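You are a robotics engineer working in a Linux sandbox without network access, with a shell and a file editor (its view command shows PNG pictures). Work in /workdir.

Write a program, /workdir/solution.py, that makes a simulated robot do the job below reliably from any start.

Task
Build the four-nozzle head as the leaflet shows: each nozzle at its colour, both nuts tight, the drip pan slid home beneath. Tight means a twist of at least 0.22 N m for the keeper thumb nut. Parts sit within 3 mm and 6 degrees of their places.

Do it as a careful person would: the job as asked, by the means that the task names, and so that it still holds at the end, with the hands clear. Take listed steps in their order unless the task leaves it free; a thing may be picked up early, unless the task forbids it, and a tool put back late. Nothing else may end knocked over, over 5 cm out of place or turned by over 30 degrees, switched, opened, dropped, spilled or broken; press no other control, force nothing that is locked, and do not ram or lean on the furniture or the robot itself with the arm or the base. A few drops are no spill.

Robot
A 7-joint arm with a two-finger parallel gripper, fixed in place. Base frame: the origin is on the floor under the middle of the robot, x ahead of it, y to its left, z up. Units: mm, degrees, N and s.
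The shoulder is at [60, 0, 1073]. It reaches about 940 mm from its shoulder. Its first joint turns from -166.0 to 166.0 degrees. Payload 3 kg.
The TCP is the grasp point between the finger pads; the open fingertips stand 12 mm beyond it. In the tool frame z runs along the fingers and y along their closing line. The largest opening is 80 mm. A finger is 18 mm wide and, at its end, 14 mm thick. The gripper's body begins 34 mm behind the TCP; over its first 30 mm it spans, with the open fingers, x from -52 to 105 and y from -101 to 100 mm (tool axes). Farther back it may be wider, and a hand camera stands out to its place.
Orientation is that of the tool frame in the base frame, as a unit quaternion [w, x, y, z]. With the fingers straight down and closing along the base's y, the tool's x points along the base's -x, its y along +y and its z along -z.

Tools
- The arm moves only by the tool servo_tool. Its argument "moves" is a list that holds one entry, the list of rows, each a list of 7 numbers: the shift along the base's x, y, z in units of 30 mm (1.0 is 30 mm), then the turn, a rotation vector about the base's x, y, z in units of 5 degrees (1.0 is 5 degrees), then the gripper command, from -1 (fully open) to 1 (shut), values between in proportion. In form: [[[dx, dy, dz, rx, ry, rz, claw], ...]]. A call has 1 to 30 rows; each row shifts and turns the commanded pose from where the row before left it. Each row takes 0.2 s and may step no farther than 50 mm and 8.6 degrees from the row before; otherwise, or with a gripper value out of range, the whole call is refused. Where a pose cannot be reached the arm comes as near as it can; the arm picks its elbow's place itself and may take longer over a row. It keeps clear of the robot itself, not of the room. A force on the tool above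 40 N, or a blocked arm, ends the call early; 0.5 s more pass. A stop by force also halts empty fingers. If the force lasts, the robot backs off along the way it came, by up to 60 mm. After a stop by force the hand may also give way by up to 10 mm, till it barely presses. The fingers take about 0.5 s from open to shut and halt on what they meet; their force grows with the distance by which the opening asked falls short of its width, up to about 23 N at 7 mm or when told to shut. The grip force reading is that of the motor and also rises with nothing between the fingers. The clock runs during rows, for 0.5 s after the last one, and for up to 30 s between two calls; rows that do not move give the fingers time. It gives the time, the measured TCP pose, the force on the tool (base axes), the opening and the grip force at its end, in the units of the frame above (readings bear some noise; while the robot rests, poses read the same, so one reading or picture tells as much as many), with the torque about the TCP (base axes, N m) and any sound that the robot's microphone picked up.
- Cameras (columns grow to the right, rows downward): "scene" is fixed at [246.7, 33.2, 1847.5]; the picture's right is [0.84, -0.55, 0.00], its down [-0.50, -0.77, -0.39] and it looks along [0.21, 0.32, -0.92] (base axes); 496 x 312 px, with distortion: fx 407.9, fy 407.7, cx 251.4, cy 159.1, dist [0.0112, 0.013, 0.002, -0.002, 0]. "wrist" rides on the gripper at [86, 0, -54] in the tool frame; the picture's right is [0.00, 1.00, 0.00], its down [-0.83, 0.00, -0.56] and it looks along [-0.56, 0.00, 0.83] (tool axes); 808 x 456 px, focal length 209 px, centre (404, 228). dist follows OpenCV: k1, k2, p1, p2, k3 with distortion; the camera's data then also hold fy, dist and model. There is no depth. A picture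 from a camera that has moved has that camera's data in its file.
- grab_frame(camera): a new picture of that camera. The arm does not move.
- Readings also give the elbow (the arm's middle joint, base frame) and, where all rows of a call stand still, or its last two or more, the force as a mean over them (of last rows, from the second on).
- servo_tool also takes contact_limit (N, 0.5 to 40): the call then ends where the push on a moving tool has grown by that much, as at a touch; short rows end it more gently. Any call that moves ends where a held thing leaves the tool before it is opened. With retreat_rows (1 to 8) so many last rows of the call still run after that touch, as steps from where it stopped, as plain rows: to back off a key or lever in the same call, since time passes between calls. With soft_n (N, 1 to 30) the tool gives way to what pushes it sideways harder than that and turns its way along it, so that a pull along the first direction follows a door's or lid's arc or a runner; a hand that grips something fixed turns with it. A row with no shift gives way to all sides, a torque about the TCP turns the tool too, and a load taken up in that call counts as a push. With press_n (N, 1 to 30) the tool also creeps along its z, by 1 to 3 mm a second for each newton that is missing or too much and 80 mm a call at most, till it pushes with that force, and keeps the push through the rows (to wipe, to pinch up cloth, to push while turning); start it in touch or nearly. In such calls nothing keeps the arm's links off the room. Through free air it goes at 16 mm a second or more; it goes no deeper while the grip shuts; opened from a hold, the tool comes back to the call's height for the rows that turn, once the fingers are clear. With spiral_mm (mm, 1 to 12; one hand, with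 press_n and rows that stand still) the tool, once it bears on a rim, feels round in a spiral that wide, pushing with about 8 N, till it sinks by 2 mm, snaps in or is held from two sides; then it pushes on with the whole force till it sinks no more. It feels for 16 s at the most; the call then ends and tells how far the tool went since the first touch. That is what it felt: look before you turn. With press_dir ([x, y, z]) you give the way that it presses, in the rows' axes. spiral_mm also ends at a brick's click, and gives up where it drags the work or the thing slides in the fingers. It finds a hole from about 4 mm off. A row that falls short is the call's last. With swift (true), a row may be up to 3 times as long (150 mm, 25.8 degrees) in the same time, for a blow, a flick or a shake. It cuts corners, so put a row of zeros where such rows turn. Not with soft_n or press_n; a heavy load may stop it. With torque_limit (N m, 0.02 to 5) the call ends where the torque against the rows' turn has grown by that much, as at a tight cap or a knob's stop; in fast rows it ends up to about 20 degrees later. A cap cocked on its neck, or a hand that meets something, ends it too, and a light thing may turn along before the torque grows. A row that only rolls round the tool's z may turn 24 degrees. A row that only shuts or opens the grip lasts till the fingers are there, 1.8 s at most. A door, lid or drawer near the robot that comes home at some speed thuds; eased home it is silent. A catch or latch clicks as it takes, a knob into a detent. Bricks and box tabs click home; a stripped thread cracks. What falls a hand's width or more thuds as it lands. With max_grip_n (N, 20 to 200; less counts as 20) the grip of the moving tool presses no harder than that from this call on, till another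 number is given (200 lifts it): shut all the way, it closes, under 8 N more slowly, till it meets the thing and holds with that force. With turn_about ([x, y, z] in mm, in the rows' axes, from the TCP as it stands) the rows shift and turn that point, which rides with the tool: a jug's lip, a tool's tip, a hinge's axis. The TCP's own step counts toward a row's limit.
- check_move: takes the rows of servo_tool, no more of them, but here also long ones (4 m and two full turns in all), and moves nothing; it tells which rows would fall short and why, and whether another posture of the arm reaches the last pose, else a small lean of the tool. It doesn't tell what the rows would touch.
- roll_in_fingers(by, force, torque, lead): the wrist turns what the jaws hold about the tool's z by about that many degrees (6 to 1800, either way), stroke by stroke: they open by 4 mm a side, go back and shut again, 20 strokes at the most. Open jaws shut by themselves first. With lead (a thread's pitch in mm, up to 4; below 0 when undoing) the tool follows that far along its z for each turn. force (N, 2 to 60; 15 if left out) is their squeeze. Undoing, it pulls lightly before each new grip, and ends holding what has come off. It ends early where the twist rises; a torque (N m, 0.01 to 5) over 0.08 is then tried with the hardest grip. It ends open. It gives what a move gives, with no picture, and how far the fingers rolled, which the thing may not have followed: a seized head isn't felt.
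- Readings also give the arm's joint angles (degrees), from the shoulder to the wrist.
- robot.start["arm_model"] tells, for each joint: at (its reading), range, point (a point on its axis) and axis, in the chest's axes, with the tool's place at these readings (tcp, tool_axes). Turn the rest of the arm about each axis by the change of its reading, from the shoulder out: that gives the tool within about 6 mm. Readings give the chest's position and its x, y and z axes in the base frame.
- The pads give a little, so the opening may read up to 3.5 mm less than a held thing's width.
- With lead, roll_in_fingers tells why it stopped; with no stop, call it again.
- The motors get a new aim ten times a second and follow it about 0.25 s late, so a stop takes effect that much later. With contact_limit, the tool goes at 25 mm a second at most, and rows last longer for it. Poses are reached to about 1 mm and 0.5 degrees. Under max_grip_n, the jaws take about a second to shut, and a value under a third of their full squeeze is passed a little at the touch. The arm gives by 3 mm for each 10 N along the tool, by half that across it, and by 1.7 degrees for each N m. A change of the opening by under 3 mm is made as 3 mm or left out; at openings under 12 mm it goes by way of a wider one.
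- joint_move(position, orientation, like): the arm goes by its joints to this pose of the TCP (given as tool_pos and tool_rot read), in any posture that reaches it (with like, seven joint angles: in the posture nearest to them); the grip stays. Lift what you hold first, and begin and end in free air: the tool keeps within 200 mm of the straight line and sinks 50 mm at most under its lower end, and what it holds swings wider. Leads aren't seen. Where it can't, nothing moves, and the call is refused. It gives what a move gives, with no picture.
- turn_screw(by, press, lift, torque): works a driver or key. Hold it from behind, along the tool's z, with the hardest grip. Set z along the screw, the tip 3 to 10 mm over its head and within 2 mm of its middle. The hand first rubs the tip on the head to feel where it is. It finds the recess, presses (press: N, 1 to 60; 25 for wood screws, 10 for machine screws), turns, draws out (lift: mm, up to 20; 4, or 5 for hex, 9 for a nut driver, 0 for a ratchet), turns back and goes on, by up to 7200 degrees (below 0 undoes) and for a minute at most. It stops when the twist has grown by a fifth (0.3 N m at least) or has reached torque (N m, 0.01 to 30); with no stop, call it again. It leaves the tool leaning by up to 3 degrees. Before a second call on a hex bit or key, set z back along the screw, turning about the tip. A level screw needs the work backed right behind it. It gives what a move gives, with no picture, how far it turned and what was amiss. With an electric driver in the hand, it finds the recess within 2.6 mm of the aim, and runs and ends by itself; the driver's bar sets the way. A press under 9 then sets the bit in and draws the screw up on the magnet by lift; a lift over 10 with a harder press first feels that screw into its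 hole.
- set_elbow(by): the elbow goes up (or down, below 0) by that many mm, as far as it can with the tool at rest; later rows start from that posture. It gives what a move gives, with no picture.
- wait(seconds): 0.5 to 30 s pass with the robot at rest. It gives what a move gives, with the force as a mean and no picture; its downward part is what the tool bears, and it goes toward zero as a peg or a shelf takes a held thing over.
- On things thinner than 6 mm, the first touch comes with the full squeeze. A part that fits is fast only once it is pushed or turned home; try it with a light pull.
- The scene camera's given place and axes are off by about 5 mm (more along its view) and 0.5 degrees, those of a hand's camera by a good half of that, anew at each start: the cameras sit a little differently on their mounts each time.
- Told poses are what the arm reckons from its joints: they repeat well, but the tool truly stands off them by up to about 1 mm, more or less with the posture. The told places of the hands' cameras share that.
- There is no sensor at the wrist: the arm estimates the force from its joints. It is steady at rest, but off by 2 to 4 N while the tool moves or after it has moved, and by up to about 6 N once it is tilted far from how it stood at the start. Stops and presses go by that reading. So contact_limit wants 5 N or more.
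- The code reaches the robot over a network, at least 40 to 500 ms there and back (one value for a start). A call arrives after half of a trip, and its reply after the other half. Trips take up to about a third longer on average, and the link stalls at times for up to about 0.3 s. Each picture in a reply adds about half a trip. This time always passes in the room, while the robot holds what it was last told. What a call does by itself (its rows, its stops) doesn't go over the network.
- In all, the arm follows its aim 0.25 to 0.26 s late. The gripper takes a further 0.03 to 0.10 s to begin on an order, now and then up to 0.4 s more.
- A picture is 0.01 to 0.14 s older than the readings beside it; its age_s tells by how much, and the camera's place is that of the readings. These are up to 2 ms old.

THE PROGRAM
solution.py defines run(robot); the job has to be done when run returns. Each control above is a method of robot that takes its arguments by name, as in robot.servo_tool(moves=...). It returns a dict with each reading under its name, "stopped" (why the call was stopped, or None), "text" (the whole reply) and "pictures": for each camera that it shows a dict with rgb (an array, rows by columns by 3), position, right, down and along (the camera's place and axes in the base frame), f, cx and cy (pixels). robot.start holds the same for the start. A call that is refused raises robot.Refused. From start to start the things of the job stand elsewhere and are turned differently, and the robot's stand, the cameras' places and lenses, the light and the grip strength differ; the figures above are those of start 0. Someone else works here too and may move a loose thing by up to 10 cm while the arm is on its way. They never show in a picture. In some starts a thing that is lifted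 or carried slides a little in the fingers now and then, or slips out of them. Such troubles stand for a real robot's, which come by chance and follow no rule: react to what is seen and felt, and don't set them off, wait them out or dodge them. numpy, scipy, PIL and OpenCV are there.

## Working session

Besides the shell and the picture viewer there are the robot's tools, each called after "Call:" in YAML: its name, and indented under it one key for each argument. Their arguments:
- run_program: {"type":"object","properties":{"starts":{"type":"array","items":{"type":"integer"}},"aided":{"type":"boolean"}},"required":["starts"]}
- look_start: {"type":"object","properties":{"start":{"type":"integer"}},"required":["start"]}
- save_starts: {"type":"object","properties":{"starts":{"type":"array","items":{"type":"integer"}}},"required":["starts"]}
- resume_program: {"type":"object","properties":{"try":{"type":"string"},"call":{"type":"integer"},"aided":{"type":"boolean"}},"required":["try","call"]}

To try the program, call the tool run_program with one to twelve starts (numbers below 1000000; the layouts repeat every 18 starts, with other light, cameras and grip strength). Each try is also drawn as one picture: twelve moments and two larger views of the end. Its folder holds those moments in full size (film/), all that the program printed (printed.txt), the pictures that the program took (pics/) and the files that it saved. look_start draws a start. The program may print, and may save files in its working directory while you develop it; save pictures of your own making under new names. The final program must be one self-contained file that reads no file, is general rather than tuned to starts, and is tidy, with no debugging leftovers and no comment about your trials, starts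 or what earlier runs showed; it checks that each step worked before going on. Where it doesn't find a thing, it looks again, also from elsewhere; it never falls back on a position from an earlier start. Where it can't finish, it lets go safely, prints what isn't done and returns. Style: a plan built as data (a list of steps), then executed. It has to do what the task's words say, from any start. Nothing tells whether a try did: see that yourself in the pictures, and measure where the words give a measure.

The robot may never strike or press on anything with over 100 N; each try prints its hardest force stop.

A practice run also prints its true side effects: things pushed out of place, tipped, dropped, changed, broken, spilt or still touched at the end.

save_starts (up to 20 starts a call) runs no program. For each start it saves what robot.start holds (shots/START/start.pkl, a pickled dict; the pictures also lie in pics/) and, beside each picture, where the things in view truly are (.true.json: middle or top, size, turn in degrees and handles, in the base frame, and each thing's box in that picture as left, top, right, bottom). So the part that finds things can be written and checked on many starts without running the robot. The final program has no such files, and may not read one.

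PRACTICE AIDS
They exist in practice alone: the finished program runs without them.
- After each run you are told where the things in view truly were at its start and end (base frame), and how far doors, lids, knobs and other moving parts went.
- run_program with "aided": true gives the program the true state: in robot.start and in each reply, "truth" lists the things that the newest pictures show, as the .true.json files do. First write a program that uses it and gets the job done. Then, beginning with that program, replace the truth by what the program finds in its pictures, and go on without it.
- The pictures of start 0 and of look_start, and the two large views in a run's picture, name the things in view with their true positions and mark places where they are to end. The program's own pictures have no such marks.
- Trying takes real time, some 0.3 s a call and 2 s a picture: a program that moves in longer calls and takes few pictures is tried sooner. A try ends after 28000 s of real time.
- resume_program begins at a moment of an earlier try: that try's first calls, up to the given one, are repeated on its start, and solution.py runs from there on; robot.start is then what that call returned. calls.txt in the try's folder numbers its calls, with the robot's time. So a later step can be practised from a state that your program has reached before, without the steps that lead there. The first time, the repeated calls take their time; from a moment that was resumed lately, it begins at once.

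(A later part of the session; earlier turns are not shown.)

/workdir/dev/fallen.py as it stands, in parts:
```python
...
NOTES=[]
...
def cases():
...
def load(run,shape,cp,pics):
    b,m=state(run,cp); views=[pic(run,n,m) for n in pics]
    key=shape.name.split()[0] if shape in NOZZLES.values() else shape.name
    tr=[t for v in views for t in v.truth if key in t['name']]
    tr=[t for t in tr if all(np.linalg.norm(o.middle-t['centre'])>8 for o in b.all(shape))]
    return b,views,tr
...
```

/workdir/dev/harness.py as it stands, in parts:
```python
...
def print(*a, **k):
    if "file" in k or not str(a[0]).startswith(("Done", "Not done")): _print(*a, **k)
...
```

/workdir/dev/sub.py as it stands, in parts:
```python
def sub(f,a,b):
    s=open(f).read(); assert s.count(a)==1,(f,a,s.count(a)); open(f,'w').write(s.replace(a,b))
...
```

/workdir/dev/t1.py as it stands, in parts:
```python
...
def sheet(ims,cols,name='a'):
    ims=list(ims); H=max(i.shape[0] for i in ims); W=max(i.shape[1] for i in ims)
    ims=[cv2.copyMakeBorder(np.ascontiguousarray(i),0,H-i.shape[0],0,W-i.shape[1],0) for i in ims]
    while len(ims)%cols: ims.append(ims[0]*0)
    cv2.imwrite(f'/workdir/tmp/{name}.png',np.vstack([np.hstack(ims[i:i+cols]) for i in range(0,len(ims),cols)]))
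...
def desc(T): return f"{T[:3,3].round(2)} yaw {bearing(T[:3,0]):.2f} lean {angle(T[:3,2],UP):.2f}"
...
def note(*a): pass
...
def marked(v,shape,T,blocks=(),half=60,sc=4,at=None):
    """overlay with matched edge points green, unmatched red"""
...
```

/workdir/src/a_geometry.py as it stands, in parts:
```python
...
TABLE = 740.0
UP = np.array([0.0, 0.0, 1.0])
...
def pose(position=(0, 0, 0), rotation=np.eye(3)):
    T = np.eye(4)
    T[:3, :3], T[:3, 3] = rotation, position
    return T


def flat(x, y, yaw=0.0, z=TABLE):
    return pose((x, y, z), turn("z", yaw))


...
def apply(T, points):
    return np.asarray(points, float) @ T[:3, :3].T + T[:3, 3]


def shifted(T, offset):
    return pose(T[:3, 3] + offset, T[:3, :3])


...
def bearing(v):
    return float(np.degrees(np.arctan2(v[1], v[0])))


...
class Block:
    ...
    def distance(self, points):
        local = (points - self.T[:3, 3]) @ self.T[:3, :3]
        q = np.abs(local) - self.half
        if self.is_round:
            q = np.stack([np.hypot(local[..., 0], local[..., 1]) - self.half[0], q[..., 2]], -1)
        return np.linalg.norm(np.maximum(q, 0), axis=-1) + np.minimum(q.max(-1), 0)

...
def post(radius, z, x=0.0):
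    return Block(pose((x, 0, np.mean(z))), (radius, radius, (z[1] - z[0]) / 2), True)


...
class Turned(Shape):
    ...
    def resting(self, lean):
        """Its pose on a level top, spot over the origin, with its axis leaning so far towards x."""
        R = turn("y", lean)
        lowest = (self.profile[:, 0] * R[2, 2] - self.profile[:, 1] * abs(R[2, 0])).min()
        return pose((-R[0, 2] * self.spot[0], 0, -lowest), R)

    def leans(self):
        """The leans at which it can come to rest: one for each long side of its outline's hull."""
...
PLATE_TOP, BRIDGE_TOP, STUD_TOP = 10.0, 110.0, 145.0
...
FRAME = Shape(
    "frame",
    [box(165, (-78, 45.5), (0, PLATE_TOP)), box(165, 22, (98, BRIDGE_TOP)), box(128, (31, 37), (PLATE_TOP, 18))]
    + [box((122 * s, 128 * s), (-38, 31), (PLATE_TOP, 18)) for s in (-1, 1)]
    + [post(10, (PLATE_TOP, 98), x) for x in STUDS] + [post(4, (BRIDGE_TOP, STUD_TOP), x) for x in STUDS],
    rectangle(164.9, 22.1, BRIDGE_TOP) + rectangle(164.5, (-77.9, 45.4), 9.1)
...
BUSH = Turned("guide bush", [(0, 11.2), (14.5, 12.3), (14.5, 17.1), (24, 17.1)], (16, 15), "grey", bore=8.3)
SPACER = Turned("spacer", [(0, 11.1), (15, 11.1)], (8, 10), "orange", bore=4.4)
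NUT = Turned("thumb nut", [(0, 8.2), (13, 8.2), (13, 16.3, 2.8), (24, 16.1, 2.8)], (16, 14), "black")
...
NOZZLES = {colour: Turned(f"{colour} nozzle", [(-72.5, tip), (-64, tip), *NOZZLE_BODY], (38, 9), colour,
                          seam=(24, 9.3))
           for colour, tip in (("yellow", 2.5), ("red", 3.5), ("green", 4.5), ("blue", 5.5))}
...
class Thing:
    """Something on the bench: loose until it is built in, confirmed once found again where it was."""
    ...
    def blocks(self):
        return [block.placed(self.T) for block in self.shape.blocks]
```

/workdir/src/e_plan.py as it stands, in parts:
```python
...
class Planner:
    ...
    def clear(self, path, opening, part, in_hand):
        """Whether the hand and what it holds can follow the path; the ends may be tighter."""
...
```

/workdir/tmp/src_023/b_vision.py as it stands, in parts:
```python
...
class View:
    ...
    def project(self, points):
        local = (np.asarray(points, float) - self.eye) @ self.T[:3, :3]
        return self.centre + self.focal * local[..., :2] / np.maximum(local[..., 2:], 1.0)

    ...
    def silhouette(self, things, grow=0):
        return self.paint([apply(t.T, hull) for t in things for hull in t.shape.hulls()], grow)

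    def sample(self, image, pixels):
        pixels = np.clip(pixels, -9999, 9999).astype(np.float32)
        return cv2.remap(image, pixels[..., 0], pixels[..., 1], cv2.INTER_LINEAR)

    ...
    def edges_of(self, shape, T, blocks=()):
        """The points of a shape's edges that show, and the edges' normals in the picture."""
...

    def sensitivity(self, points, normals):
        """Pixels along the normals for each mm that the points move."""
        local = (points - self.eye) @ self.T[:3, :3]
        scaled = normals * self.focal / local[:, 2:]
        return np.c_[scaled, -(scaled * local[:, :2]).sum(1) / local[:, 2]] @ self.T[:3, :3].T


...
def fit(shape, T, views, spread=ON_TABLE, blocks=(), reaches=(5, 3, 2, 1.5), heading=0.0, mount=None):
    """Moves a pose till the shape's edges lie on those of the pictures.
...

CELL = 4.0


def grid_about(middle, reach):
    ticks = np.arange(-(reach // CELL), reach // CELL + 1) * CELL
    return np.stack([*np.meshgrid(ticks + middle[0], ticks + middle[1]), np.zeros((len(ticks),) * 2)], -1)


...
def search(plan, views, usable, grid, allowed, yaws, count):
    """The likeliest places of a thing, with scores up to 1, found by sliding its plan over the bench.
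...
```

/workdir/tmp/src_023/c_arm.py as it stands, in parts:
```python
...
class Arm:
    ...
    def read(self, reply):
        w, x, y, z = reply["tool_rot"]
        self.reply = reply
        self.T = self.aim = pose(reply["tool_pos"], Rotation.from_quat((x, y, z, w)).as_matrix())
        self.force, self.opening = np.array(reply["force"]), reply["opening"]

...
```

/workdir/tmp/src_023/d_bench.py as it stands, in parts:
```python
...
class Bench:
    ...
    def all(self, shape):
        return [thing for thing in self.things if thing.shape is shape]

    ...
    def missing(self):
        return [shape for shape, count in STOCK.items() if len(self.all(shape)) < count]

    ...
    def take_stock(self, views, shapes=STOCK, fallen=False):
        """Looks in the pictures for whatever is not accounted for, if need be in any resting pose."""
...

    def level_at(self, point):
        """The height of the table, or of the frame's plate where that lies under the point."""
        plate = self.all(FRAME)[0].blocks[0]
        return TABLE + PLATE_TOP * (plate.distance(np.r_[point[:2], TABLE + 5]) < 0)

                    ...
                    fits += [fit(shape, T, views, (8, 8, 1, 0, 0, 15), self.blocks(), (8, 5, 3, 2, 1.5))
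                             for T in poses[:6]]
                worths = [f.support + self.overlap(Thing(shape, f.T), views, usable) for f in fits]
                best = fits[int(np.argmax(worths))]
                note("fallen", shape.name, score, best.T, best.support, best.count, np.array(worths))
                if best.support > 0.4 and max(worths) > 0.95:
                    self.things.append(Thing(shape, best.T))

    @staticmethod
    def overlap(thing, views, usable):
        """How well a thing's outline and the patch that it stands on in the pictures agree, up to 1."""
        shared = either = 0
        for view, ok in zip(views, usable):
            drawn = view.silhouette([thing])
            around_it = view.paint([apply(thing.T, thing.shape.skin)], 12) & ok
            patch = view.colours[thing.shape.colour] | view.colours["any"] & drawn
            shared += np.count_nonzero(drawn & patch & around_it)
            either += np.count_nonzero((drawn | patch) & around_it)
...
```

```bash
cd /workdir && cat dev/fallen.py dev/fallall.sh dev/t1.py dev/inject.py dev/harness.py dev/mk.sh dev/sub.py; cat tmp/fall.txt | cut -c1-200
```

```text
# offline: recognition of dropped parts on the pictures of collect runs
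import re,sys
exec(open('/workdir/dev/t1.py').read())
NOTES=[]
def note(*a): NOTES.append(a)
NAMES={s.name:s for s in STOCK}
def cases():
    for d in sorted(glob.glob('/workdir/runs/024_*')):
        run=d.split('/')[-1]; L=open(d+'/log.txt').read().split('\n')
        for i,l in enumerate(L):
            if l.startswith('INJECT'):
                shape=NAMES[re.match(r'INJECT (.*) at',l).group(1)]; cp=None; pics=[]
                for m in L[i+1:]:
                    if m.startswith(('STEP','TRUTH')): break
                    if 'checkpoint' in m: cp=int(m.split()[1])
                    elif 'picture' in m and cp: pics.append(int(m.split()[0][1:]))
                for k in range(0,min(len(pics)-2,6),3): yield run,shape,cp,pics[k:k+3],k//3
def load(run,shape,cp,pics):
    b,m=state(run,cp); views=[pic(run,n,m) for n in pics]
    key=shape.name.split()[0] if shape in NOZZLES.values() else shape.name
    tr=[t for v in views for t in v.truth if key in t['name']]
    tr=[t for t in tr if all(np.linalg.norm(o.middle-t['centre'])>8 for o in b.all(shape))]
    return b,views,tr
if __name__=='__main__':
    C=list(cases())
    for k in range(int(sys.argv[1]),len(C),int(sys.argv[2])):
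        run,shape,cp,pics,rnd=C[k]; b,views,tr=load(run,shape,cp,pics); NOTES.clear(); before=list(b.things); t0=time.process_time()
        b.take_stock(views,[shape],fallen=True)
        got=[t for t in b.things if t not in before]
        moving=max([np.linalg.norm(np.subtract(t['centre'],tr[0]['centre'])) for t in tr],default=0)
        info=[f"{n[2]:.2f}/{n[4]:.2f}/{n[6].max():.2f}" for n in NOTES if n[0]=='fallen']
        t=tr[-1] if tr else None
        loc=t and apply(inverse(b.all(FRAME)[0].T),t['centre']).round().astype(int).tolist()
        if got:
            err=np.linalg.norm(got[0].middle-t['centre']) if t else 999; da=abs(angle(got[0].T[:3,2],UP)-t['tilt']) if t else 0
            if shape is SPACER and da>170: da=180-da
            res='good' if err<3.5 and da<4 else f'WRONG {err:.0f}mm {da:.0f}deg'
        else: res='MISS' if t and t['centre'][2]>700 else 'none'
        print(k,run[4:],shape.name,'r%d'%rnd,res,t and (loc,t['tilt']),'moves %.0f'%moving if moving>1.5 else '',*info[-3:],'cpu %.0f'%(time.process_time()-t0),flush=True)
cd /workdir; export OMP_NUM_THREADS=1 OPENBLAS_NUM_THREADS=1
timeout 560 python dev/fallen.py 0 2 > tmp/s0.txt 2>&1 &
timeout 560 python dev/fallen.py 1 2 > tmp/s1.txt 2>&1; wait
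cat tmp/s0.txt tmp/s1.txt | sort -n > tmp/fall.txt; grep -v " good " tmp/fall.txt | sed 's/start//' | cut -c1-150; echo good: $(grep -c " good " tmp/fall.txt); grep " good " tmp/fall.txt | awk '{print $(NF-2)}' | grep / | sort -t/ -k2 | head -14 | tr '\n' ' '
import pickle,json,time,glob,os
MODS=sorted(glob.glob('/workdir/src/*.py'))
exec(''.join(open(m).read() for m in MODS))
np.set_printoptions(suppress=True,precision=2,linewidth=170)
PAL=dict(mat=(60,110,60),grey=(200,200,200),black=(120,0,120),orange=(0,128,255),red=(0,0,255),yellow=(0,255,255),green=(0,255,0),blue=(255,0,0))
def classes(v):
    im=np.zeros(v.size+(3,),np.uint8)
    for k,c in PAL.items(): im[v.colours[k]]=c
    im[~v.open]//=3
    return im
def overlay(v,things,sc=1,blocks=()):
    im=cv2.resize(np.clip(v.image[:,:,::-1]*1.3,0,255).astype(np.uint8),None,fx=sc,fy=sc,interpolation=cv2.INTER_CUBIC)
    for t in things:
        X,n=v.edges_of(t.shape,t.T,blocks)
        for u,w in (v.project(X)+.5)*sc-.5: cv2.circle(im,(int(round(u)),int(round(w))),1 if sc>2.5 else 0,(0,0,255),-1)
    return im
def crop(v,things,at,half=60,sc=4,blocks=()):
    im=overlay(v,things,sc,blocks); u,w=((v.project(at)+.5)*sc).astype(int); h=half*sc
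    im=cv2.copyMakeBorder(im,h,h,h,h,0); u=np.clip(u,0,v.size[1]*sc); w=np.clip(w,0,v.size[0]*sc)
    im=im[w:w+2*h,u:u+2*h]
    return np.ascontiguousarray(im[::-1,::-1] if v.on_hand else im)
def sheet(ims,cols,name='a'):
    ims=list(ims); H=max(i.shape[0] for i in ims); W=max(i.shape[1] for i in ims)
    ims=[cv2.copyMakeBorder(np.ascontiguousarray(i),0,H-i.shape[0],0,W-i.shape[1],0) for i in ims]
    while len(ims)%cols: ims.append(ims[0]*0)
    cv2.imwrite(f'/workdir/tmp/{name}.png',np.vstack([np.hstack(ims[i:i+cols]) for i in range(0,len(ims),cols)]))
def truth(i):
    d={}
    for f in sorted(glob.glob(f'/workdir/shots/{i%18}/pics/*.true.json')):
        j=json.load(open(f))
        for t in (j if isinstance(j,list) else j['things']): d[(t['name'],tuple(t['centre']))]=t
    return list(d.values())
def ov(i):
    return [View(p,o if c=='wrist' else None) for c,p,o in pickle.load(open(f'/workdir/runs/010_start{i}/ov.pkl','rb'))]
def desc(T): return f"{T[:3,3].round(2)} yaw {bearing(T[:3,0]):.2f} lean {angle(T[:3,2],UP):.2f}"
def state(run):
    th,mount,grid,inland,n=pickle.load(open(f'/workdir/runs/{run}/state.pkl','rb'))[:5]
    names={s.name:s for s in STOCK}; b=Bench(); b.grid,b.inland=grid,inland
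    b.things=[Thing(names[k],T,l) for k,T,l in th]
    return b,mount
def pic(run,n,mount=np.eye(4)):
    c,p,o,tr=pickle.load(open(f'/workdir/runs/{run}/v{n:03d}.pkl','rb'))
    v=View(p,o if c=='wrist' else None,mount); v.truth=tr; return v
def note(*a): pass
def state(run,n=None):
    fs=sorted(glob.glob(f'/workdir/runs/{run}/state*.pkl'))
    f=fs[0] if n is None else [x for x in fs if int(x[-7:-4])<=n][-1]
    th,mount,grid,inland=pickle.load(open(f,'rb'))[:4]
    names={s.name:s for s in STOCK}; b=Bench(); b.grid,b.inland=grid,inland
    b.things=[Thing(names[k],T,l) for k,T,l in th]
    return b,mount
def marked(v,shape,T,blocks=(),half=60,sc=4,at=None):
    """overlay with matched edge points green, unmatched red"""
    im=cv2.resize(np.clip(v.image[:,:,::-1]*1.3,0,255).astype(np.uint8),None,fx=sc,fy=sc,interpolation=cv2.INTER_CUBIC)
    X,n=v.edges_of(shape,T,blocks); e=v.match(X,n,1.5)
    for (u,w),x in zip((v.project(X)+.5)*sc-.5,e): cv2.circle(im,(int(round(u)),int(round(w))),1,(0,255,0) if abs(x)<0.7 else (0,0,255),-1)
    u,w=((v.project(apply(T,shape.middle) if at is None else at)+.5)*sc).astype(int); h=half*sc
    im=cv2.copyMakeBorder(im,h,h,h,h,0); u=np.clip(u,0,v.size[1]*sc); w=np.clip(w,0,v.size[0]*sc)
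    return np.ascontiguousarray(im[w:w+2*h,u:u+2*h][::-1,::-1])

# ---------------- practice only: opens the fingers in mid-carry, to test the recovery
RNG = None
def drop_on_way(H, s):
    arm = H.arm
    path = [arm.stance]
    for t in H.planner.way(arm.stance, s, arm.opening, H.part, H.in_hand):
        path += between(path[-1], t, 45, 7.5)
    k = int(RNG.integers(1, max(2, len(path) - 2)))
    rows, aim = [], arm.aim
    for i, t in enumerate(path[1:k + 3]):
        T = tool(t); spin = Rotation.from_matrix(T[:3, :3] @ aim[:3, :3].T).as_rotvec(degrees=True)
        rows.append([*((T[:3, 3] - aim[:3, 3]) / 30).tolist(), *(spin / 5).tolist(), 1 - (arm.opening + 14) / 40 if i >= k else 1]); aim = T
    rows = rows[-60:]
    for i in range(0, len(rows), 30): arm.call("servo_tool", moves=[rows[i:i + 30]])
    note("INJECT", H.part.shape.name, "at", arm.T[:3, 3], "row", k, "of", len(path))
    arm.grip(0)
    raise Dropped("test drop")
def report(H, shape):
    tr = H.arm.robot.truth or []
    key = shape.name.split()[0] if shape in NOZZLES.values() else shape.name
    note("TRUTH", [(t["centre"], t.get("yaw"), t.get("tilt"), t.get("foot_top_z")) for t in tr if key in t["name"]])
def collect(robot):
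    global RNG
    RNG = np.random.default_rng(int(np.asarray(robot.start["pictures"]["wrist"]["rgb"]).sum()))
    H = Builder(Spy(robot)); H.persist(H.survey); holes = H.persist(H.read_marks)
    reach = {thing.shape: apart(thing.middle, SHOULDER) for thing in H.bench.things}
    steps = make_plan(holes, sorted(holes, key=lambda colour: reach.get(NOZZLES[colour], np.inf)))
    H.persist(H.carry_out, steps[0])
    for step in steps[1:]:
        if step.shape is None: continue
        note("STEP", step.title); checkpoint(H, holes, steps)
        try:
            seat, heading = H.take_for(step, step.seat)
            drop_on_way(H, moved(release_for(H.in_hand, H.frame.T @ seat, heading), (step.entry + 12) * UP))
        except Trouble as t:
            note("TROUBLE", t)
        try:
            H.let_go(); before = list(H.bench.things); checkpoint(H, holes, steps); H.restock(); report(H, step.shape)
            for t in H.bench.things:
                if t not in before and t.shape is step.shape:
                    t.loose = False; note("GOT", t.shape.name, t.T, t.middle)
            if step.shape in H.bench.missing():
                note("NOTFOUND", step.shape.name); H.bench.lost = []
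                H.bench.things.append(Thing(step.shape, flat(-900, 0), False))
        except Trouble as t:
            note("TROUBLE", t)
    H.stand_clear()


# ================================================================ development harness
import pickle, time
np.set_printoptions(suppress=True, precision=2, linewidth=170)
LOG = open("log.txt", "w"); T0 = time.process_time()
def note(*items):
    def show(x):
        if isinstance(x, np.ndarray) and x.shape == (4, 4):
            return f"{x[:3,3].round(2)} yaw {bearing(x[:3,0]):.2f} lean {angle(x[:3,2],UP):.2f}"
        if isinstance(x, (float, np.floating)): return f"{x:.2f}"
        return str(x)
    print(*map(show, items), file=LOG, flush=True)
class Spy:
    def __init__(self, robot):
        self.robot, self.start, self.Refused, self.n, self.pics, self.opening = robot, robot.start, robot.Refused, 0, 0, robot.start["opening"]
        self.truth = None
    def __getattr__(self, name):
        def call(**kw):
            self.n += 1
            try:
                r = getattr(self.robot, name)(**kw)
            except self.robot.Refused as e:
                note(f"  #{self.n} {name} REFUSED", e); raise
            self.truth = r.get("truth", self.truth)
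            if name == "grab_frame":
                pic = r["pictures"][kw["camera"]]
                pickle.dump((kw["camera"], pic, self.opening, r.get("truth")), open(f"v{self.n:03d}.pkl", "wb"))
                note(f"  #{self.n} picture", kw["camera"])
            elif name != "check_move":
                self.opening = r["opening"]
                known = ('t','tool_pos','tool_rot','force','wrist_torque','opening','grip_force','joint angles','elbow','chest position','chest axes',"joints allow a turn about the tool's z of",'truth')
                extra = [l for l in r["text"].split("\n") if l.split(":")[0] not in known and not l.startswith("mean f")]
                opts = {k: v for k, v in kw.items() if k != "moves"}
                note(f"  #{self.n}", name if name != "servo_tool" else f"{len(kw['moves'][0])}r", opts or "", "t", r["t"], r["tool_pos"], "F", r["force"], "o", r["opening"], r["grip_force"], "j", np.round(r["joint angles"]).astype(int)[[2,3,4,5,6]], *extra)
            return r
        return call
def checkpoint(H, holes, steps):
    n = H.arm.robot.n
    note("  checkpoint", n, "cpu", time.process_time() - T0)
    pack = lambda things: [(t.shape.name, t.T, t.loose) for t in things]
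    pickle.dump((pack(H.bench.things), H.arm.mount, H.bench.grid, H.bench.inland, n, holes, [s.title for s in steps], pack(H.bench.lost)), open(f'state{n:03d}.pkl', 'wb'))
def load_state(H, path):
    th, mount, H.bench.grid, H.bench.inland, n, holes, titles, lost = pickle.load(open('/workdir/runs/' + path + '.pkl', 'rb'))
    names = {s.name: s for s in STOCK}
    H.bench.things = [Thing(names[k], T, l) for k, T, l in th]; H.arm.mount = mount; H.arm.claw = H.arm.opening
    H.bench.lost = [Thing(names[k], T, l) for k, T, l in lost]
    plan = {s.title: s for s in make_plan(holes, list(holes))}
    return holes, [plan[t] for t in titles]
_print = print
def print(*a, **k):
    if "file" in k or not str(a[0]).startswith(("Done", "Not done")): _print(*a, **k)
_run = run
def run(robot):
    _run(Spy(robot))
def resume(robot, path, count=99):
    H = Builder(Spy(robot)); holes, steps = load_state(H, path)
    for step in steps[:count]:
        note("STEP", step.title); checkpoint(H, holes, steps[steps.index(step):] if False else [s for s in steps[[t.title for t in steps].index(step.title):]])
        H.persist(H.carry_out, step); print("Done:", step.title)
# mk.sh [state [count]]: builds the development program
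cd /workdir; cat src/*.py dev/harness.py > solution.py
if [ -n "$1" ]; then printf 'def run(robot):\n    resume(robot, "%s", %s)\n' "$1" "${2:-99}" >> solution.py; fi
python -m pyflakes solution.py 2>/dev/null; python -m py_compile solution.py
def sub(f,a,b):
    s=open(f).read(); assert s.count(a)==1,(f,a,s.count(a)); open(f,'w').write(s.replace(a,b))
A,B,C,D,E,F,G=[f'/workdir/src/{n}.py' for n in 'a_geometry b_vision c_arm d_bench e_plan f_job g_build'.split()]
0 start0 guide bush r0 good ([109, -212, 14], 180)  0.86/0.72/1.66 cpu 2
1 start0 guide bush r0 good ([8, 98, 14], 0)  0.82/0.77/1.69 cpu 2
2 start0 guide bush r0 none ([-183, -160, -726], 180)  0.63/0.11/0.52 0.61/0.17/0.54 0.60/0.32/0.85 cpu 7
3 start0 guide bush r1 none ([-183, -160, -726], 180)  0.54/0.12/0.57 0.53/0.07/0.53 0.53/0.33/0.70 cpu 7
4 start0 guide bush r0 WRONG 829mm 112deg ([-183, -160, -726], 180) moves 829 0.87/0.89/1.80 cpu 2
5 start0 yellow nozzle r0 WRONG 91mm 1deg ([-102, 492, 17], 95)  0.24/0.71/1.70 cpu 3
6 start0 blue nozzle r0 MISS ([-72, -116, 16], 92)  0.86/0.26/0.97 0.60/0.35/0.86 0.56/0.39/0.87 cpu 8
7 start0 blue nozzle r1 MISS ([-72, -116, 16], 92)  0.86/0.35/1.06 0.67/0.25/0.93 0.56/0.18/0.79 cpu 8
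8 start0 red nozzle r0 MISS ([-414, -127, 17], 95)  0.76/0.33/1.09 0.24/0.01/0.01 0.23/0.11/0.13 cpu 8
9 start0 red nozzle r1 MISS ([-414, -127, 17], 95)  0.81/0.34/1.04 0.24/0.03/0.19 0.23/0.04/0.36 cpu 8
10 start0 spacer r0 MISS ([-105, 9, 120], 0)  0.24/0.00/0.00 0.19/0.00/0.00 0.18/0.00/0.00 cpu 3
11 start0 spacer r1 WRONG 595mm 90deg ([-105, 9, 120], 0)  0.35/0.42/1.42 cpu 1
12 start0 spacer r0 good ([389, 4, 10], 0) moves 506 1.00/0.89/1.89 cpu 1
13 start0 keeper bar r0 WRONG 20mm 10deg ([-134, -81, 26], 10)  cpu 1
14 start0 thumb nut r0 good ([335, 70, 14], 180)  1.00/0.89/1.78 cpu 2
15 start0 thumb nut r0 good ([391, -3, 14], 0)  0.86/0.68/1.57 cpu 2
16 start11 guide bush r0 WRONG 408mm 90deg ([-66, 61, 11], 0)  0.67/0.64/1.20 cpu 2
17 start11 guide bush r0 good ([25, 147, 11], 180) moves 125 0.88/0.76/1.70 cpu 2
18 start11 guide bush r0 good ([230, 163, 11], 180) moves 313 0.80/0.71/1.64 cpu 2
19 start11 guide bush r0 good ([270, 19, 11], 0) moves 339 0.78/0.86/1.79 cpu 2
20 start11 green nozzle r0 WRONG 12mm 12deg ([-53, 114, 14], 95)  0.28/0.41/1.17 cpu 3
21 start11 yellow nozzle r0 none ([271, -222, -726], 95)  0.21/0.14/0.71 0.19/0.31/0.54 0.18/0.02/0.02 cpu 8
22 start11 yellow nozzle r1 none ([271, -222, -726], 95)  0.25/0.09/0.27 0.20/0.14/0.39 0.20/0.02/0.40 cpu 8
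23 start11 blue nozzle r0 good ([-334, -40, 71], 0)  cpu 0
24 start11 red nozzle r0 MISS ([-159, -113, 14], 95)  0.59/0.38/1.18 0.20/0.15/0.80 0.18/0.02/0.63 cpu 8
25 start11 red nozzle r1 good ([-159, -113, 14], 95)  0.71/0.50/1.32 cpu 3
26 start11 spacer r0 WRONG 1235mm 90deg ([1095, 52, -730], 90) moves 1235 1.00/0.88/1.88 cpu 1
27 start11 keeper bar r0 WRONG 10mm 11deg ([-17, -90, 14], 11)  cpu 1
28 start11 thumb nut r0 good ([337, 13, 13], 58)  0.95/0.68/1.52 cpu 3
29 start11 thumb nut r0 good ([363, 143, 11], 180)  1.00/0.91/1.79 cpu 2
30 start3 guide bush r0 WRONG 1912mm 22deg ([1300, -564, -725], 68)  0.67/1.00/1.50 cpu 2
31 start3 guide bush r0 none ([1300, -564, -725], 68) moves 1590 0.66/0.22/0.76 0.64/0.16/0.73 0.63/0.24/0.78 cpu 6
32 start3 guide bush r1 none ([1300, -564, -725], 68) moves 1590 0.63/0.19/0.62 0.59/0.18/0.54 0.55/0.17/0.64 cpu 6
33 start3 guide bush r0 good ([190, -82, 12], 0) moves 1590 0.76/0.79/1.73 cpu 2
34 start3 guide bush r0 good ([299, 7, 17], 90) moves 1590 1.00/0.87/1.82 cpu 2
35 start3 green nozzle r0 good ([215, -215, 15], 95)  0.88/0.52/1.39 cpu 3
36 start3 yellow nozzle r0 MISS ([-17, -182, 15], 95)  0.70/0.32/1.08 0.20/0.24/0.71 0.19/0.23/0.74 cpu 8
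37 start3 yellow nozzle r1 WRONG 18mm 1deg ([-17, -182, 15], 95)  0.71/0.41/1.23 cpu 3
38 start3 blue nozzle r0 WRONG 8mm 7deg ([-18, 183, 14], 90)  0.63/0.30/0.84 0.63/0.43/1.29 cpu 6
39 start3 red nozzle r0 good ([-186, 65, 15], 95)  0.83/0.49/1.35 cpu 3
40 start3 spacer r0 MISS ([-106, -45, 18], 0)  0.22/0.00/0.00 0.18/0.00/0.00 0.18/0.00/0.00 cpu 3
41 start3 spacer r1 good ([-106, -45, 18], 0)  0.30/0.95/1.95 cpu 1
42 start3 keeper bar r0 good ([-168, -165, 5], 0)  cpu 1
43 start3 thumb nut r0 good ([251, 122, 14], 58)  0.98/0.79/1.57 cpu 2
44 start3 thumb nut r0 good ([474, -119, 12], 180)  1.00/0.88/1.77 cpu 2
45 start5 guide bush r0 WRONG 3mm 22deg ([313, 235, 15], 68)  1.00/0.51/1.39 cpu 2
46 start5 guide bush r0 MISS ([-250, 67, 21], 90)  0.64/0.38/0.78 0.64/0.34/0.72 0.63/0.18/0.74 cpu 7
47 start5 guide bush r1 MISS ([-250, 67, 21], 90)  0.64/0.15/0.71 0.63/0.18/0.75 0.57/0.09/0.63 cpu 7
48 start5 guide bush r0 good ([434, -116, 12], 180) moves 708 0.77/0.69/1.63 cpu 2
49 start5 green nozzle r0 good ([-29, 117, 15], 95)  0.91/0.58/1.50 cpu 3
50 start5 yellow nozzle r0 MISS ([-72, -240, 15], 95)  0.71/0.37/1.26 0.22/0.16/0.77 0.20/0.12/0.45 cpu 8
51 start5 yellow nozzle r1 WRONG 10mm 1deg ([-72, -240, 15], 95)  0.61/0.41/1.28 cpu 3
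52 start5 blue nozzle r0 WRONG 9mm 6deg ([-214, 111, 14], 90)  0.85/0.51/1.39 cpu 3
53 start5 red nozzle r0 good ([-393, 99, 72], 0)  cpu 0
54 start5 spacer r0 good ([177, 77, 8], 0)  0.99/0.82/1.82 cpu 1
55 start5 keeper bar r0 WRONG 999mm 0deg None  cpu 1
56 start5 thumb nut r0 WRONG 999mm 0deg None  1.00/1.00/1.81 cpu 2
57 start5 thumb nut r0 WRONG 999mm 0deg None  1.00/0.89/1.72 cpu 2
58 start7 guide bush r0 none ([-2701, 778, -724], 68) moves 423 0.54/0.12/0.55 0.53/0.15/0.56 0.53/0.13/0.63 cpu 6
59 start7 guide bush r1 none ([-2701, 778, -724], 68)  0.52/0.15/0.52 0.48/0.05/0.59 0.47/0.06/0.45 cpu 7
60 start7 guide bush r0 MISS ([-15, 10, 123], 0) moves 2919 0.64/0.24/0.81 0.64/0.13/0.68 0.58/0.18/0.77 cpu 7
61 start7 guide bush r1 MISS ([-15, 10, 123], 0) moves 2919 0.61/0.15/0.57 0.56/0.13/0.52 0.56/0.17/0.72 cpu 7
62 start7 guide bush r0 WRONG 244mm 180deg ([-15, 10, 123], 0) moves 3089 0.81/0.74/1.67 cpu 2
63 start7 guide bush r0 WRONG 266mm 90deg ([-15, 10, 123], 0) moves 3078 0.97/0.77/1.71 cpu 2
64 start7 green nozzle r0 MISS ([-15, -84, 23], 102)  0.84/0.31/1.18 0.23/0.12/0.29 0.21/0.06/0.15 cpu 8
65 start7 green nozzle r1 WRONG 7mm 6deg ([-15, -84, 23], 102)  0.86/0.47/1.35 cpu 3
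66 start7 yellow nozzle r0 MISS ([-44, -88, 25], 104)  0.56/0.31/1.16 0.21/0.10/0.49 0.19/0.37/1.31 cpu 8
67 start7 yellow nozzle r1 MISS ([-44, -88, 25], 104)  0.79/0.28/1.14 0.25/0.15/0.30 0.24/0.05/0.22 cpu 8
68 start7 red nozzle r0 MISS ([-166, -97, 16], 95)  0.55/0.22/1.03 0.19/0.17/0.36 0.18/0.00/0.20 cpu 8
69 start7 red nozzle r1 MISS ([-166, -97, 16], 95)  0.27/0.04/0.22 0.26/0.14/0.15 0.26/0.30/1.17 cpu 8
70 start7 spacer r0 MISS ([-73, -11, 119], 0)  0.33/0.91/0.91 0.28/0.02/0.02 0.19/0.12/0.12 cpu 3
71 start7 spacer r1 MISS ([-73, -11, 119], 0)  0.34/0.90/0.90 0.28/0.03/0.03 0.26/0.00/0.00 cpu 3
72 start7 spacer r0 WRONG 325mm 0deg ([-95, -63, 19], 0) moves 324 1.00/0.89/1.89 cpu 1
73 start7 thumb nut r0 good ([209, 24, 15], 62)  0.50/0.56/1.40 cpu 2
74 start7 thumb nut r0 good ([312, 42, 15], 58)  0.94/0.61/1.31 cpu 2
```

```bash
cd /workdir && cat dev/simall.sh; (timeout 560 sh dev/simall.sh -16 16 0 2>&1 | tail -40 | cut -c1-220)
```

```text
# simall.sh from count nudge
cd /workdir; h=$(($2/2)); export OMP_NUM_THREADS=1 OPENBLAS_NUM_THREADS=1
timeout 560 python dev/sim.py $1 $(($1+h)) $3 > tmp/s0.txt 2>&1 &
timeout 560 python dev/sim.py $(($1+h)) $(($1+$2)) $3 > tmp/s1.txt 2>&1; wait
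cat tmp/s0.txt tmp/s1.txt | grep -v "ok picks [0-9]* troubles 0" | cut -c1-170; echo clean: $(cat tmp/s0.txt tmp/s1.txt | grep -c "ok picks [0-9]* troubles 0"); cat tmp/s0.txt tmp/s1.txt | awk '{if($NF>m)m=$NF; t+=$NF} END{print "cpu max",m,"mean",t/NR}'
clean: 16
cpu max 24 mean 17.9375
```

```bash
cd /workdir && cat > tmp/n1.py <<'E'
__name__='x'
exec(open('dev/fallen.py').read())
C=list(cases()); ims=[]
for k in map(int,sys.argv[1:]):
    run,shape,cp,pics,rnd=C[k]; b,views,tr=load(run,shape,cp,pics); NOTES.clear()
    b.take_stock(views,[shape],fallen=True)
    n=max([n for n in NOTES if n[0]=='fallen'],key=lambda n:n[6].max())
    print(k,tr[-1],desc(n[3]),apply(n[3],shape.middle),n[4])
    for v in views: ims.append(marked(v,shape,n[3],b.blocks(*b.all(shape)),half=75,sc=3,at=np.array(tr[-1]['centre'])))
sheet(ims,3)
E
python tmp/n1.py 6 8 36
```

```text
6 {'name': 'blue trial nozzle', 'centre': [333.0, 435.0, 754.0], 'size': [28.0, 28.0, 128.0], 'yaw': 8.0, 'tilt': 92, 'foot_top_z': [737.0, 772.0]} [338.67 414.76 754.71] yaw 90.95 lean 96.00 [338.54 422.96 755.57] 0.2628951747088186
8 {'name': 'red trial nozzle', 'centre': [84.0, 670.0, 755.0], 'size': [28.0, 28.0, 128.0], 'yaw': -67.0, 'tilt': 95, 'foot_top_z': [735.0, 775.0]} [100.65 674.42 754.7 ] yaw -153.40 lean 96.00 [ 93.32 670.75 755.56] 0.3266423357664234
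36 {'name': 'yellow trial nozzle', 'centre': [255.0, 280.0, 755.0], 'size': [28.0, 28.0, 128.0], 'yaw': 25.0, 'tilt': 95, 'foot_top_z': [731.0, 779.0]} [250.12 298.42 754.21] yaw -62.75 lean 96.00 [253.87 291.13 755.08] 0.32287822878228783
```

View /workdir/tmp/a.png

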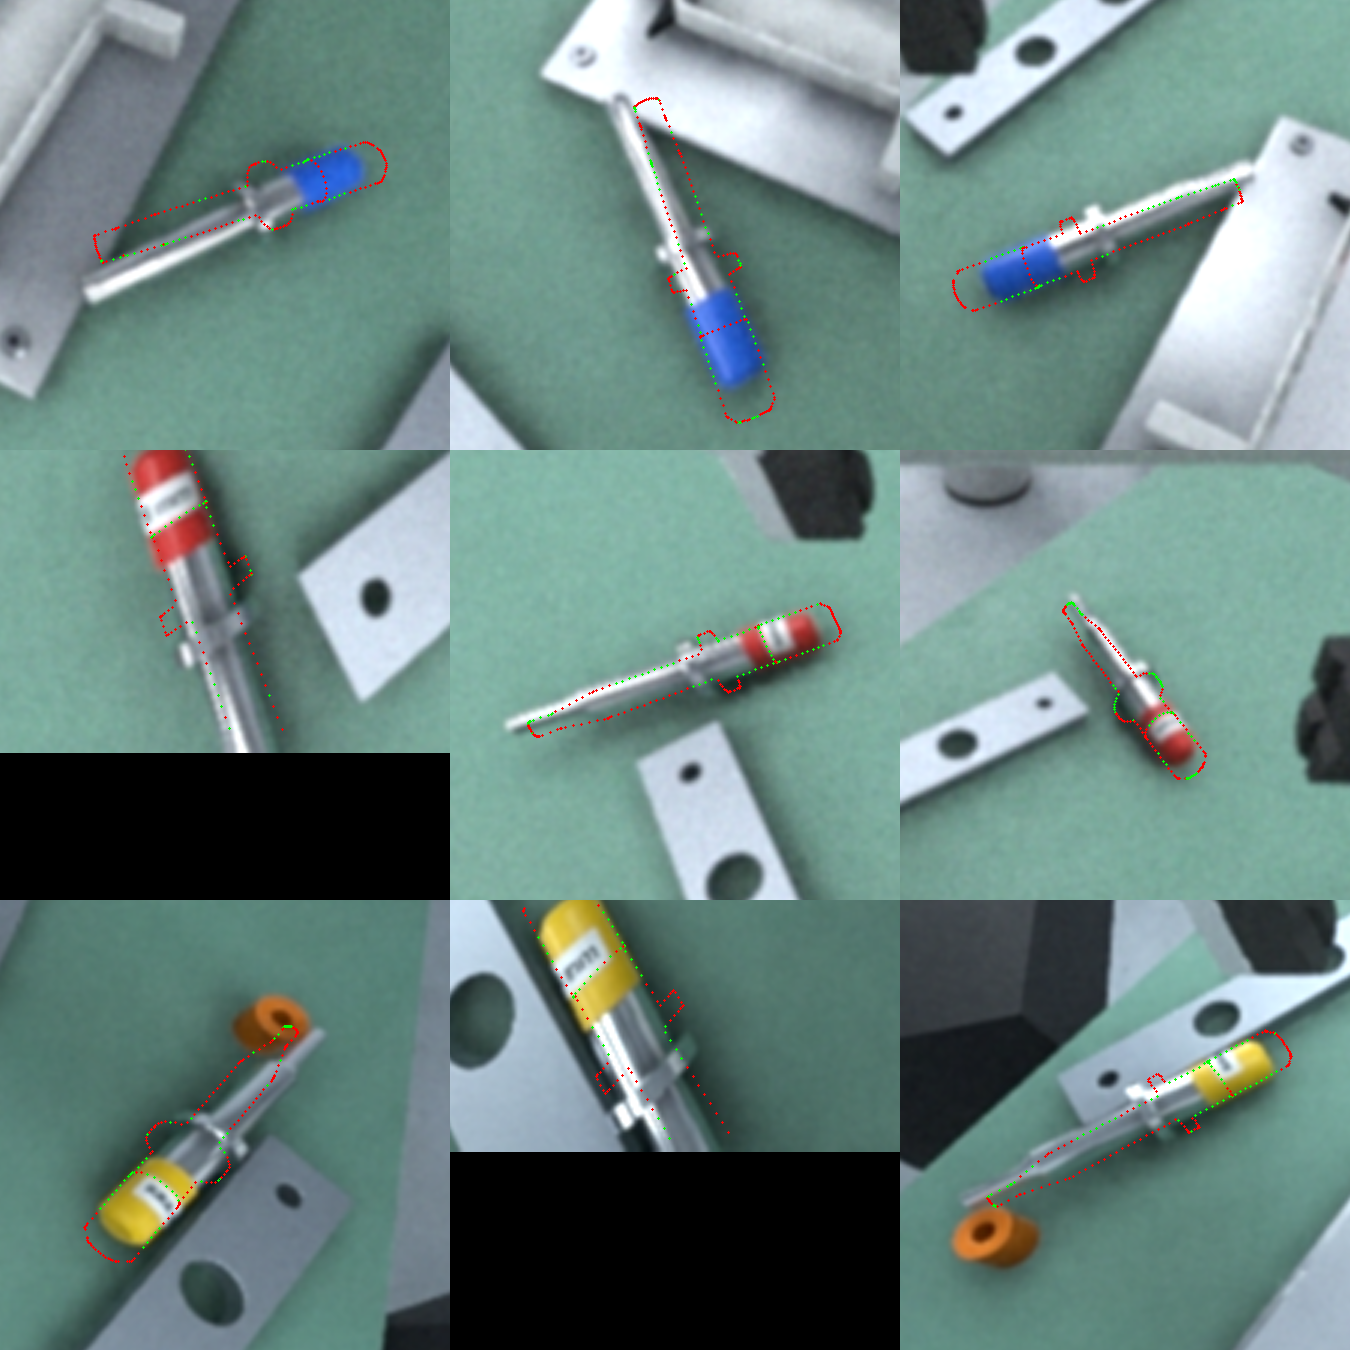

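```bash
cd /workdir && ls runs | sed 's/_start.*//' | uniq -c | tr '\n' ' '; echo; for f in runs/02[0-3]_*/log.txt runs/01[5-9]_*/log.txt; do awk -v f=$(dirname $f | cut -c6-) '/^STEP/{s=$0} /^gripped/{g=NR; c=0} /^  #/{c++} /left the tool/{print f, s, "call",c,"after grip:", $2,$3,$4,$5,$6,$7}' $f; done | cut -c1-170
```

```text
      1 002       1 003       1 004       1 005       1 006       6 007       1 008       1 009       5 010       3 011       1 012       1 013       1 014       1 015       1 016       1 017       1 018       1 019       6 020      10 021       9 022      12 023       5 024       1 025       1 026 
020_start2 STEP put the blue nozzle in at its mark call 1 after grip: 5r t 213.30 [99.1, 603.4, 949.2]
020_start6 STEP put spacer 2 on its stud call 2 after grip: 10r t 354.70 [568.2, 364.1, 910.3]
021_start8 STEP seat guide bush 2 call 1 after grip: 2r t 125.70 [803.5, -55.8, 803.4]
021_start8 STEP put the blue nozzle in at its mark call 1 after grip: 5r t 316.10 [642.5, 364.4, 930.3]
022_start0 STEP lay the keeper bar over the nozzles call 1 after grip: 2r t 354.50 [96.9, 591.9, 790.3]
022_start10 STEP seat guide bush 4 call 2 after grip: 16r t 149.10 [809.6, 299.2, 943.9]
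023_start1003 STEP screw thumb nut 2 tight call 2 after grip: 11r t 646.20 [658.6, 315.3, 919.2]
023_start1004 STEP put the blue nozzle in at its mark call 1 after grip: 5r t 174.30 [188.0, 657.1, 941.2]
023_start1004 STEP put spacer 2 on its stud call 2 after grip: 9r t 284.90 [560.0, 262.6, 910.7]
023_start1004 STEP lay the keeper bar over the nozzles call 2 after grip: 11r t 330.00 [156.5, 435.5, 925.3]
023_start1004 STEP screw thumb nut 1 tight call 1 after grip: 2r t 374.30 [764.7, 353.2, 799.7]
023_start1006 STEP slide the drip pan home call 2 after grip: 10r t 77.10 [383.4, 197.0, 792.6]
023_start1006 STEP put spacer 1 on its stud call 2 after grip: 30r t 312.90 [346.9, 513.0, 950.7]
023_start1008 STEP screw thumb nut 1 tight call 2 after grip: 17r t 502.60 [767.9, 288.9, 959.6]
```

```bash
cd /workdir && cp -r src tmp/src_before_fall && python - <<'E'
exec(open('dev/sub.py').read())
sub(B,'''    def sensitivity(self''','''    def contrasts(self, points, normals, shifts):
        """For each shift of the edge points, how many of them then lie on a step in the picture."""
        pixels = self.project(points + shifts[:, None])
        before, after = (self.sample(self.image, pixels + side * normals) for side in (-1.2, 1.2))
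        return np.minimum(np.linalg.norm(after - before, axis=-1) / 25, 1).sum(1)

    def sensitivity(self''')
sub(B,'''CELL = 4.0

''','''def slide(shape, T, views, blocks):
    """The pose near T, shifted on its level, whose edges lie best on those of the pictures, and its score."""
    shifts = grid_about((0, 0), 32).reshape(-1, 3) / 2
    edges = [(view, *view.edges_of(shape, T, blocks)) for view in views]
    scores = sum((view.contrasts(points, normals, shifts) for view, points, normals in edges if len(points)),
                 np.zeros(len(shifts))) / (sum(len(points) for _, points, _ in edges) + 15)
    return scores.max(), shifted(T, shifts[scores.argmax()])


CELL = 4.0

''')
s=open(D).read()
a=s.index('    def level_at('); b=s.index('    @staticmethod\n    def overlap')
s=s[:a]+'''    def likely_spots(self, shape, views, usable):
        """Places on the table and on the frame where a part's colour shows; for a grey one, the frame's tops."""
        frame = self.all(FRAME)[0]
        plate, bridge = frame.blocks[:2]
        over_bridge = bridge.distance(self.grid + (TABLE + BRIDGE_TOP) * UP) < 8
        for level, allowed, count in ((0, self.inland > -20, 3), (BRIDGE_TOP, over_bridge, 1)):
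            plan = [(level + 13, shape.colour, [post(shape.spot[1], (-9, 9))])]
            for score, spot in search(plan, views, usable, self.grid, allowed, [0], count):
                if score > 0.15:
                    on_plate = plate.distance(spot[:3, 3] + 5 * UP) < 0
                    yield shifted(spot, max(level, PLATE_TOP * on_plate) * UP)
        for x in range(-150, 151, 30) if shape is BUSH else ():
            for y, z in ((0, BRIDGE_TOP), (-62, PLATE_TOP), (-30, PLATE_TOP), (35, PLATE_TOP)):
                if z == BRIDGE_TOP or y < -50 or abs(x) > 140:
                    yield frame.T @ pose((x, y, z))

    def find_fallen(self, shape, views):
        """Finds a round part in whichever resting pose fits the pictures best."""
        alike = [t for t in self.things if shape is BUSH or t.shape.colour == shape.colour]
        usable = [view.open & ~view.silhouette(alike, 2) for view in views]
        blocks, step = self.blocks(), 3 if shape in NOZZLES.values() else 15
        for spot in self.likely_spots(shape, views, usable):
            fits = []
            for lean in shape.leans():
                poses = [spot @ flat(0, 0, yaw, 0) @ shape.resting(lean)
                         for yaw in ((0, 24, 48) if lean in (0, 180) else range(0, 360, step))]
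                poses.sort(key=lambda T: -self.overlap(Thing(shape, T), views, usable))
                slid = sorted((slide(shape, T, views, blocks) for T in poses[:12]), key=lambda entry: -entry[0])
                fits += [fit(shape, T, views, (4, 4, 3, 0, 3 * (0 < lean < 180), 8), blocks,
                             heading=bearing(T[:3, 2])) for _, T in slid[:4]]
            worths = [f.support + self.overlap(Thing(shape, f.T), views, usable) for f in fits]
            best = fits[int(np.argmax(worths))]
            note("fallen", shape.name, spot[2, 3] - TABLE, best.T, best.support, best.count, np.array(worths))
            if best.support > 0.4 and max(worths) > 0.95:
                self.things.append(Thing(shape, best.T))
            if shape not in self.missing():
                return

'''+s[b:]
open(D,'w').write(s)
E
python -c "
exec(open('dev/t1.py').read())
for s in (BUSH,SPACER,NUT,*NOZZLES.values()): print(s.name,s.leans())"; python tmp/n1.py 6 8 36 | cut -c1-260
```

```text
guide bush [0, 68, 90, 180]
spacer [0, 90]
thumb nut [0, 58, 91, 180]
yellow nozzle [81, 96]
red nozzle [82, 96]
green nozzle [83, 96]
blue nozzle [83, 96]
6 {'name': 'blue trial nozzle', 'centre': [333.0, 435.0, 754.0], 'size': [28.0, 28.0, 128.0], 'yaw': 8.0, 'tilt': 92, 'foot_top_z': [737.0, 772.0]} [333.83 426.66 754.31] yaw 94.79 lean 93.57 [332.8  434.82 754.82] 0.6126418152350082
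8 {'name': 'red trial nozzle', 'centre': [84.0, 670.0, 755.0], 'size': [28.0, 28.0, 128.0], 'yaw': -67.0, 'tilt': 95, 'foot_top_z': [735.0, 775.0]} [ 90.68 672.9  753.5 ] yaw -156.51 lean 95.32 [ 83.16 669.63 754.26] 0.6363636363636364
36 {'name': 'yellow trial nozzle', 'centre': [255.0, 280.0, 755.0], 'size': [28.0, 28.0, 128.0], 'yaw': 25.0, 'tilt': 95, 'foot_top_z': [731.0, 779.0]} [251.34 288.2  753.4 ] yaw -66.76 lean 94.61 [254.53 280.63 754.07] 0.7142857142857143
```

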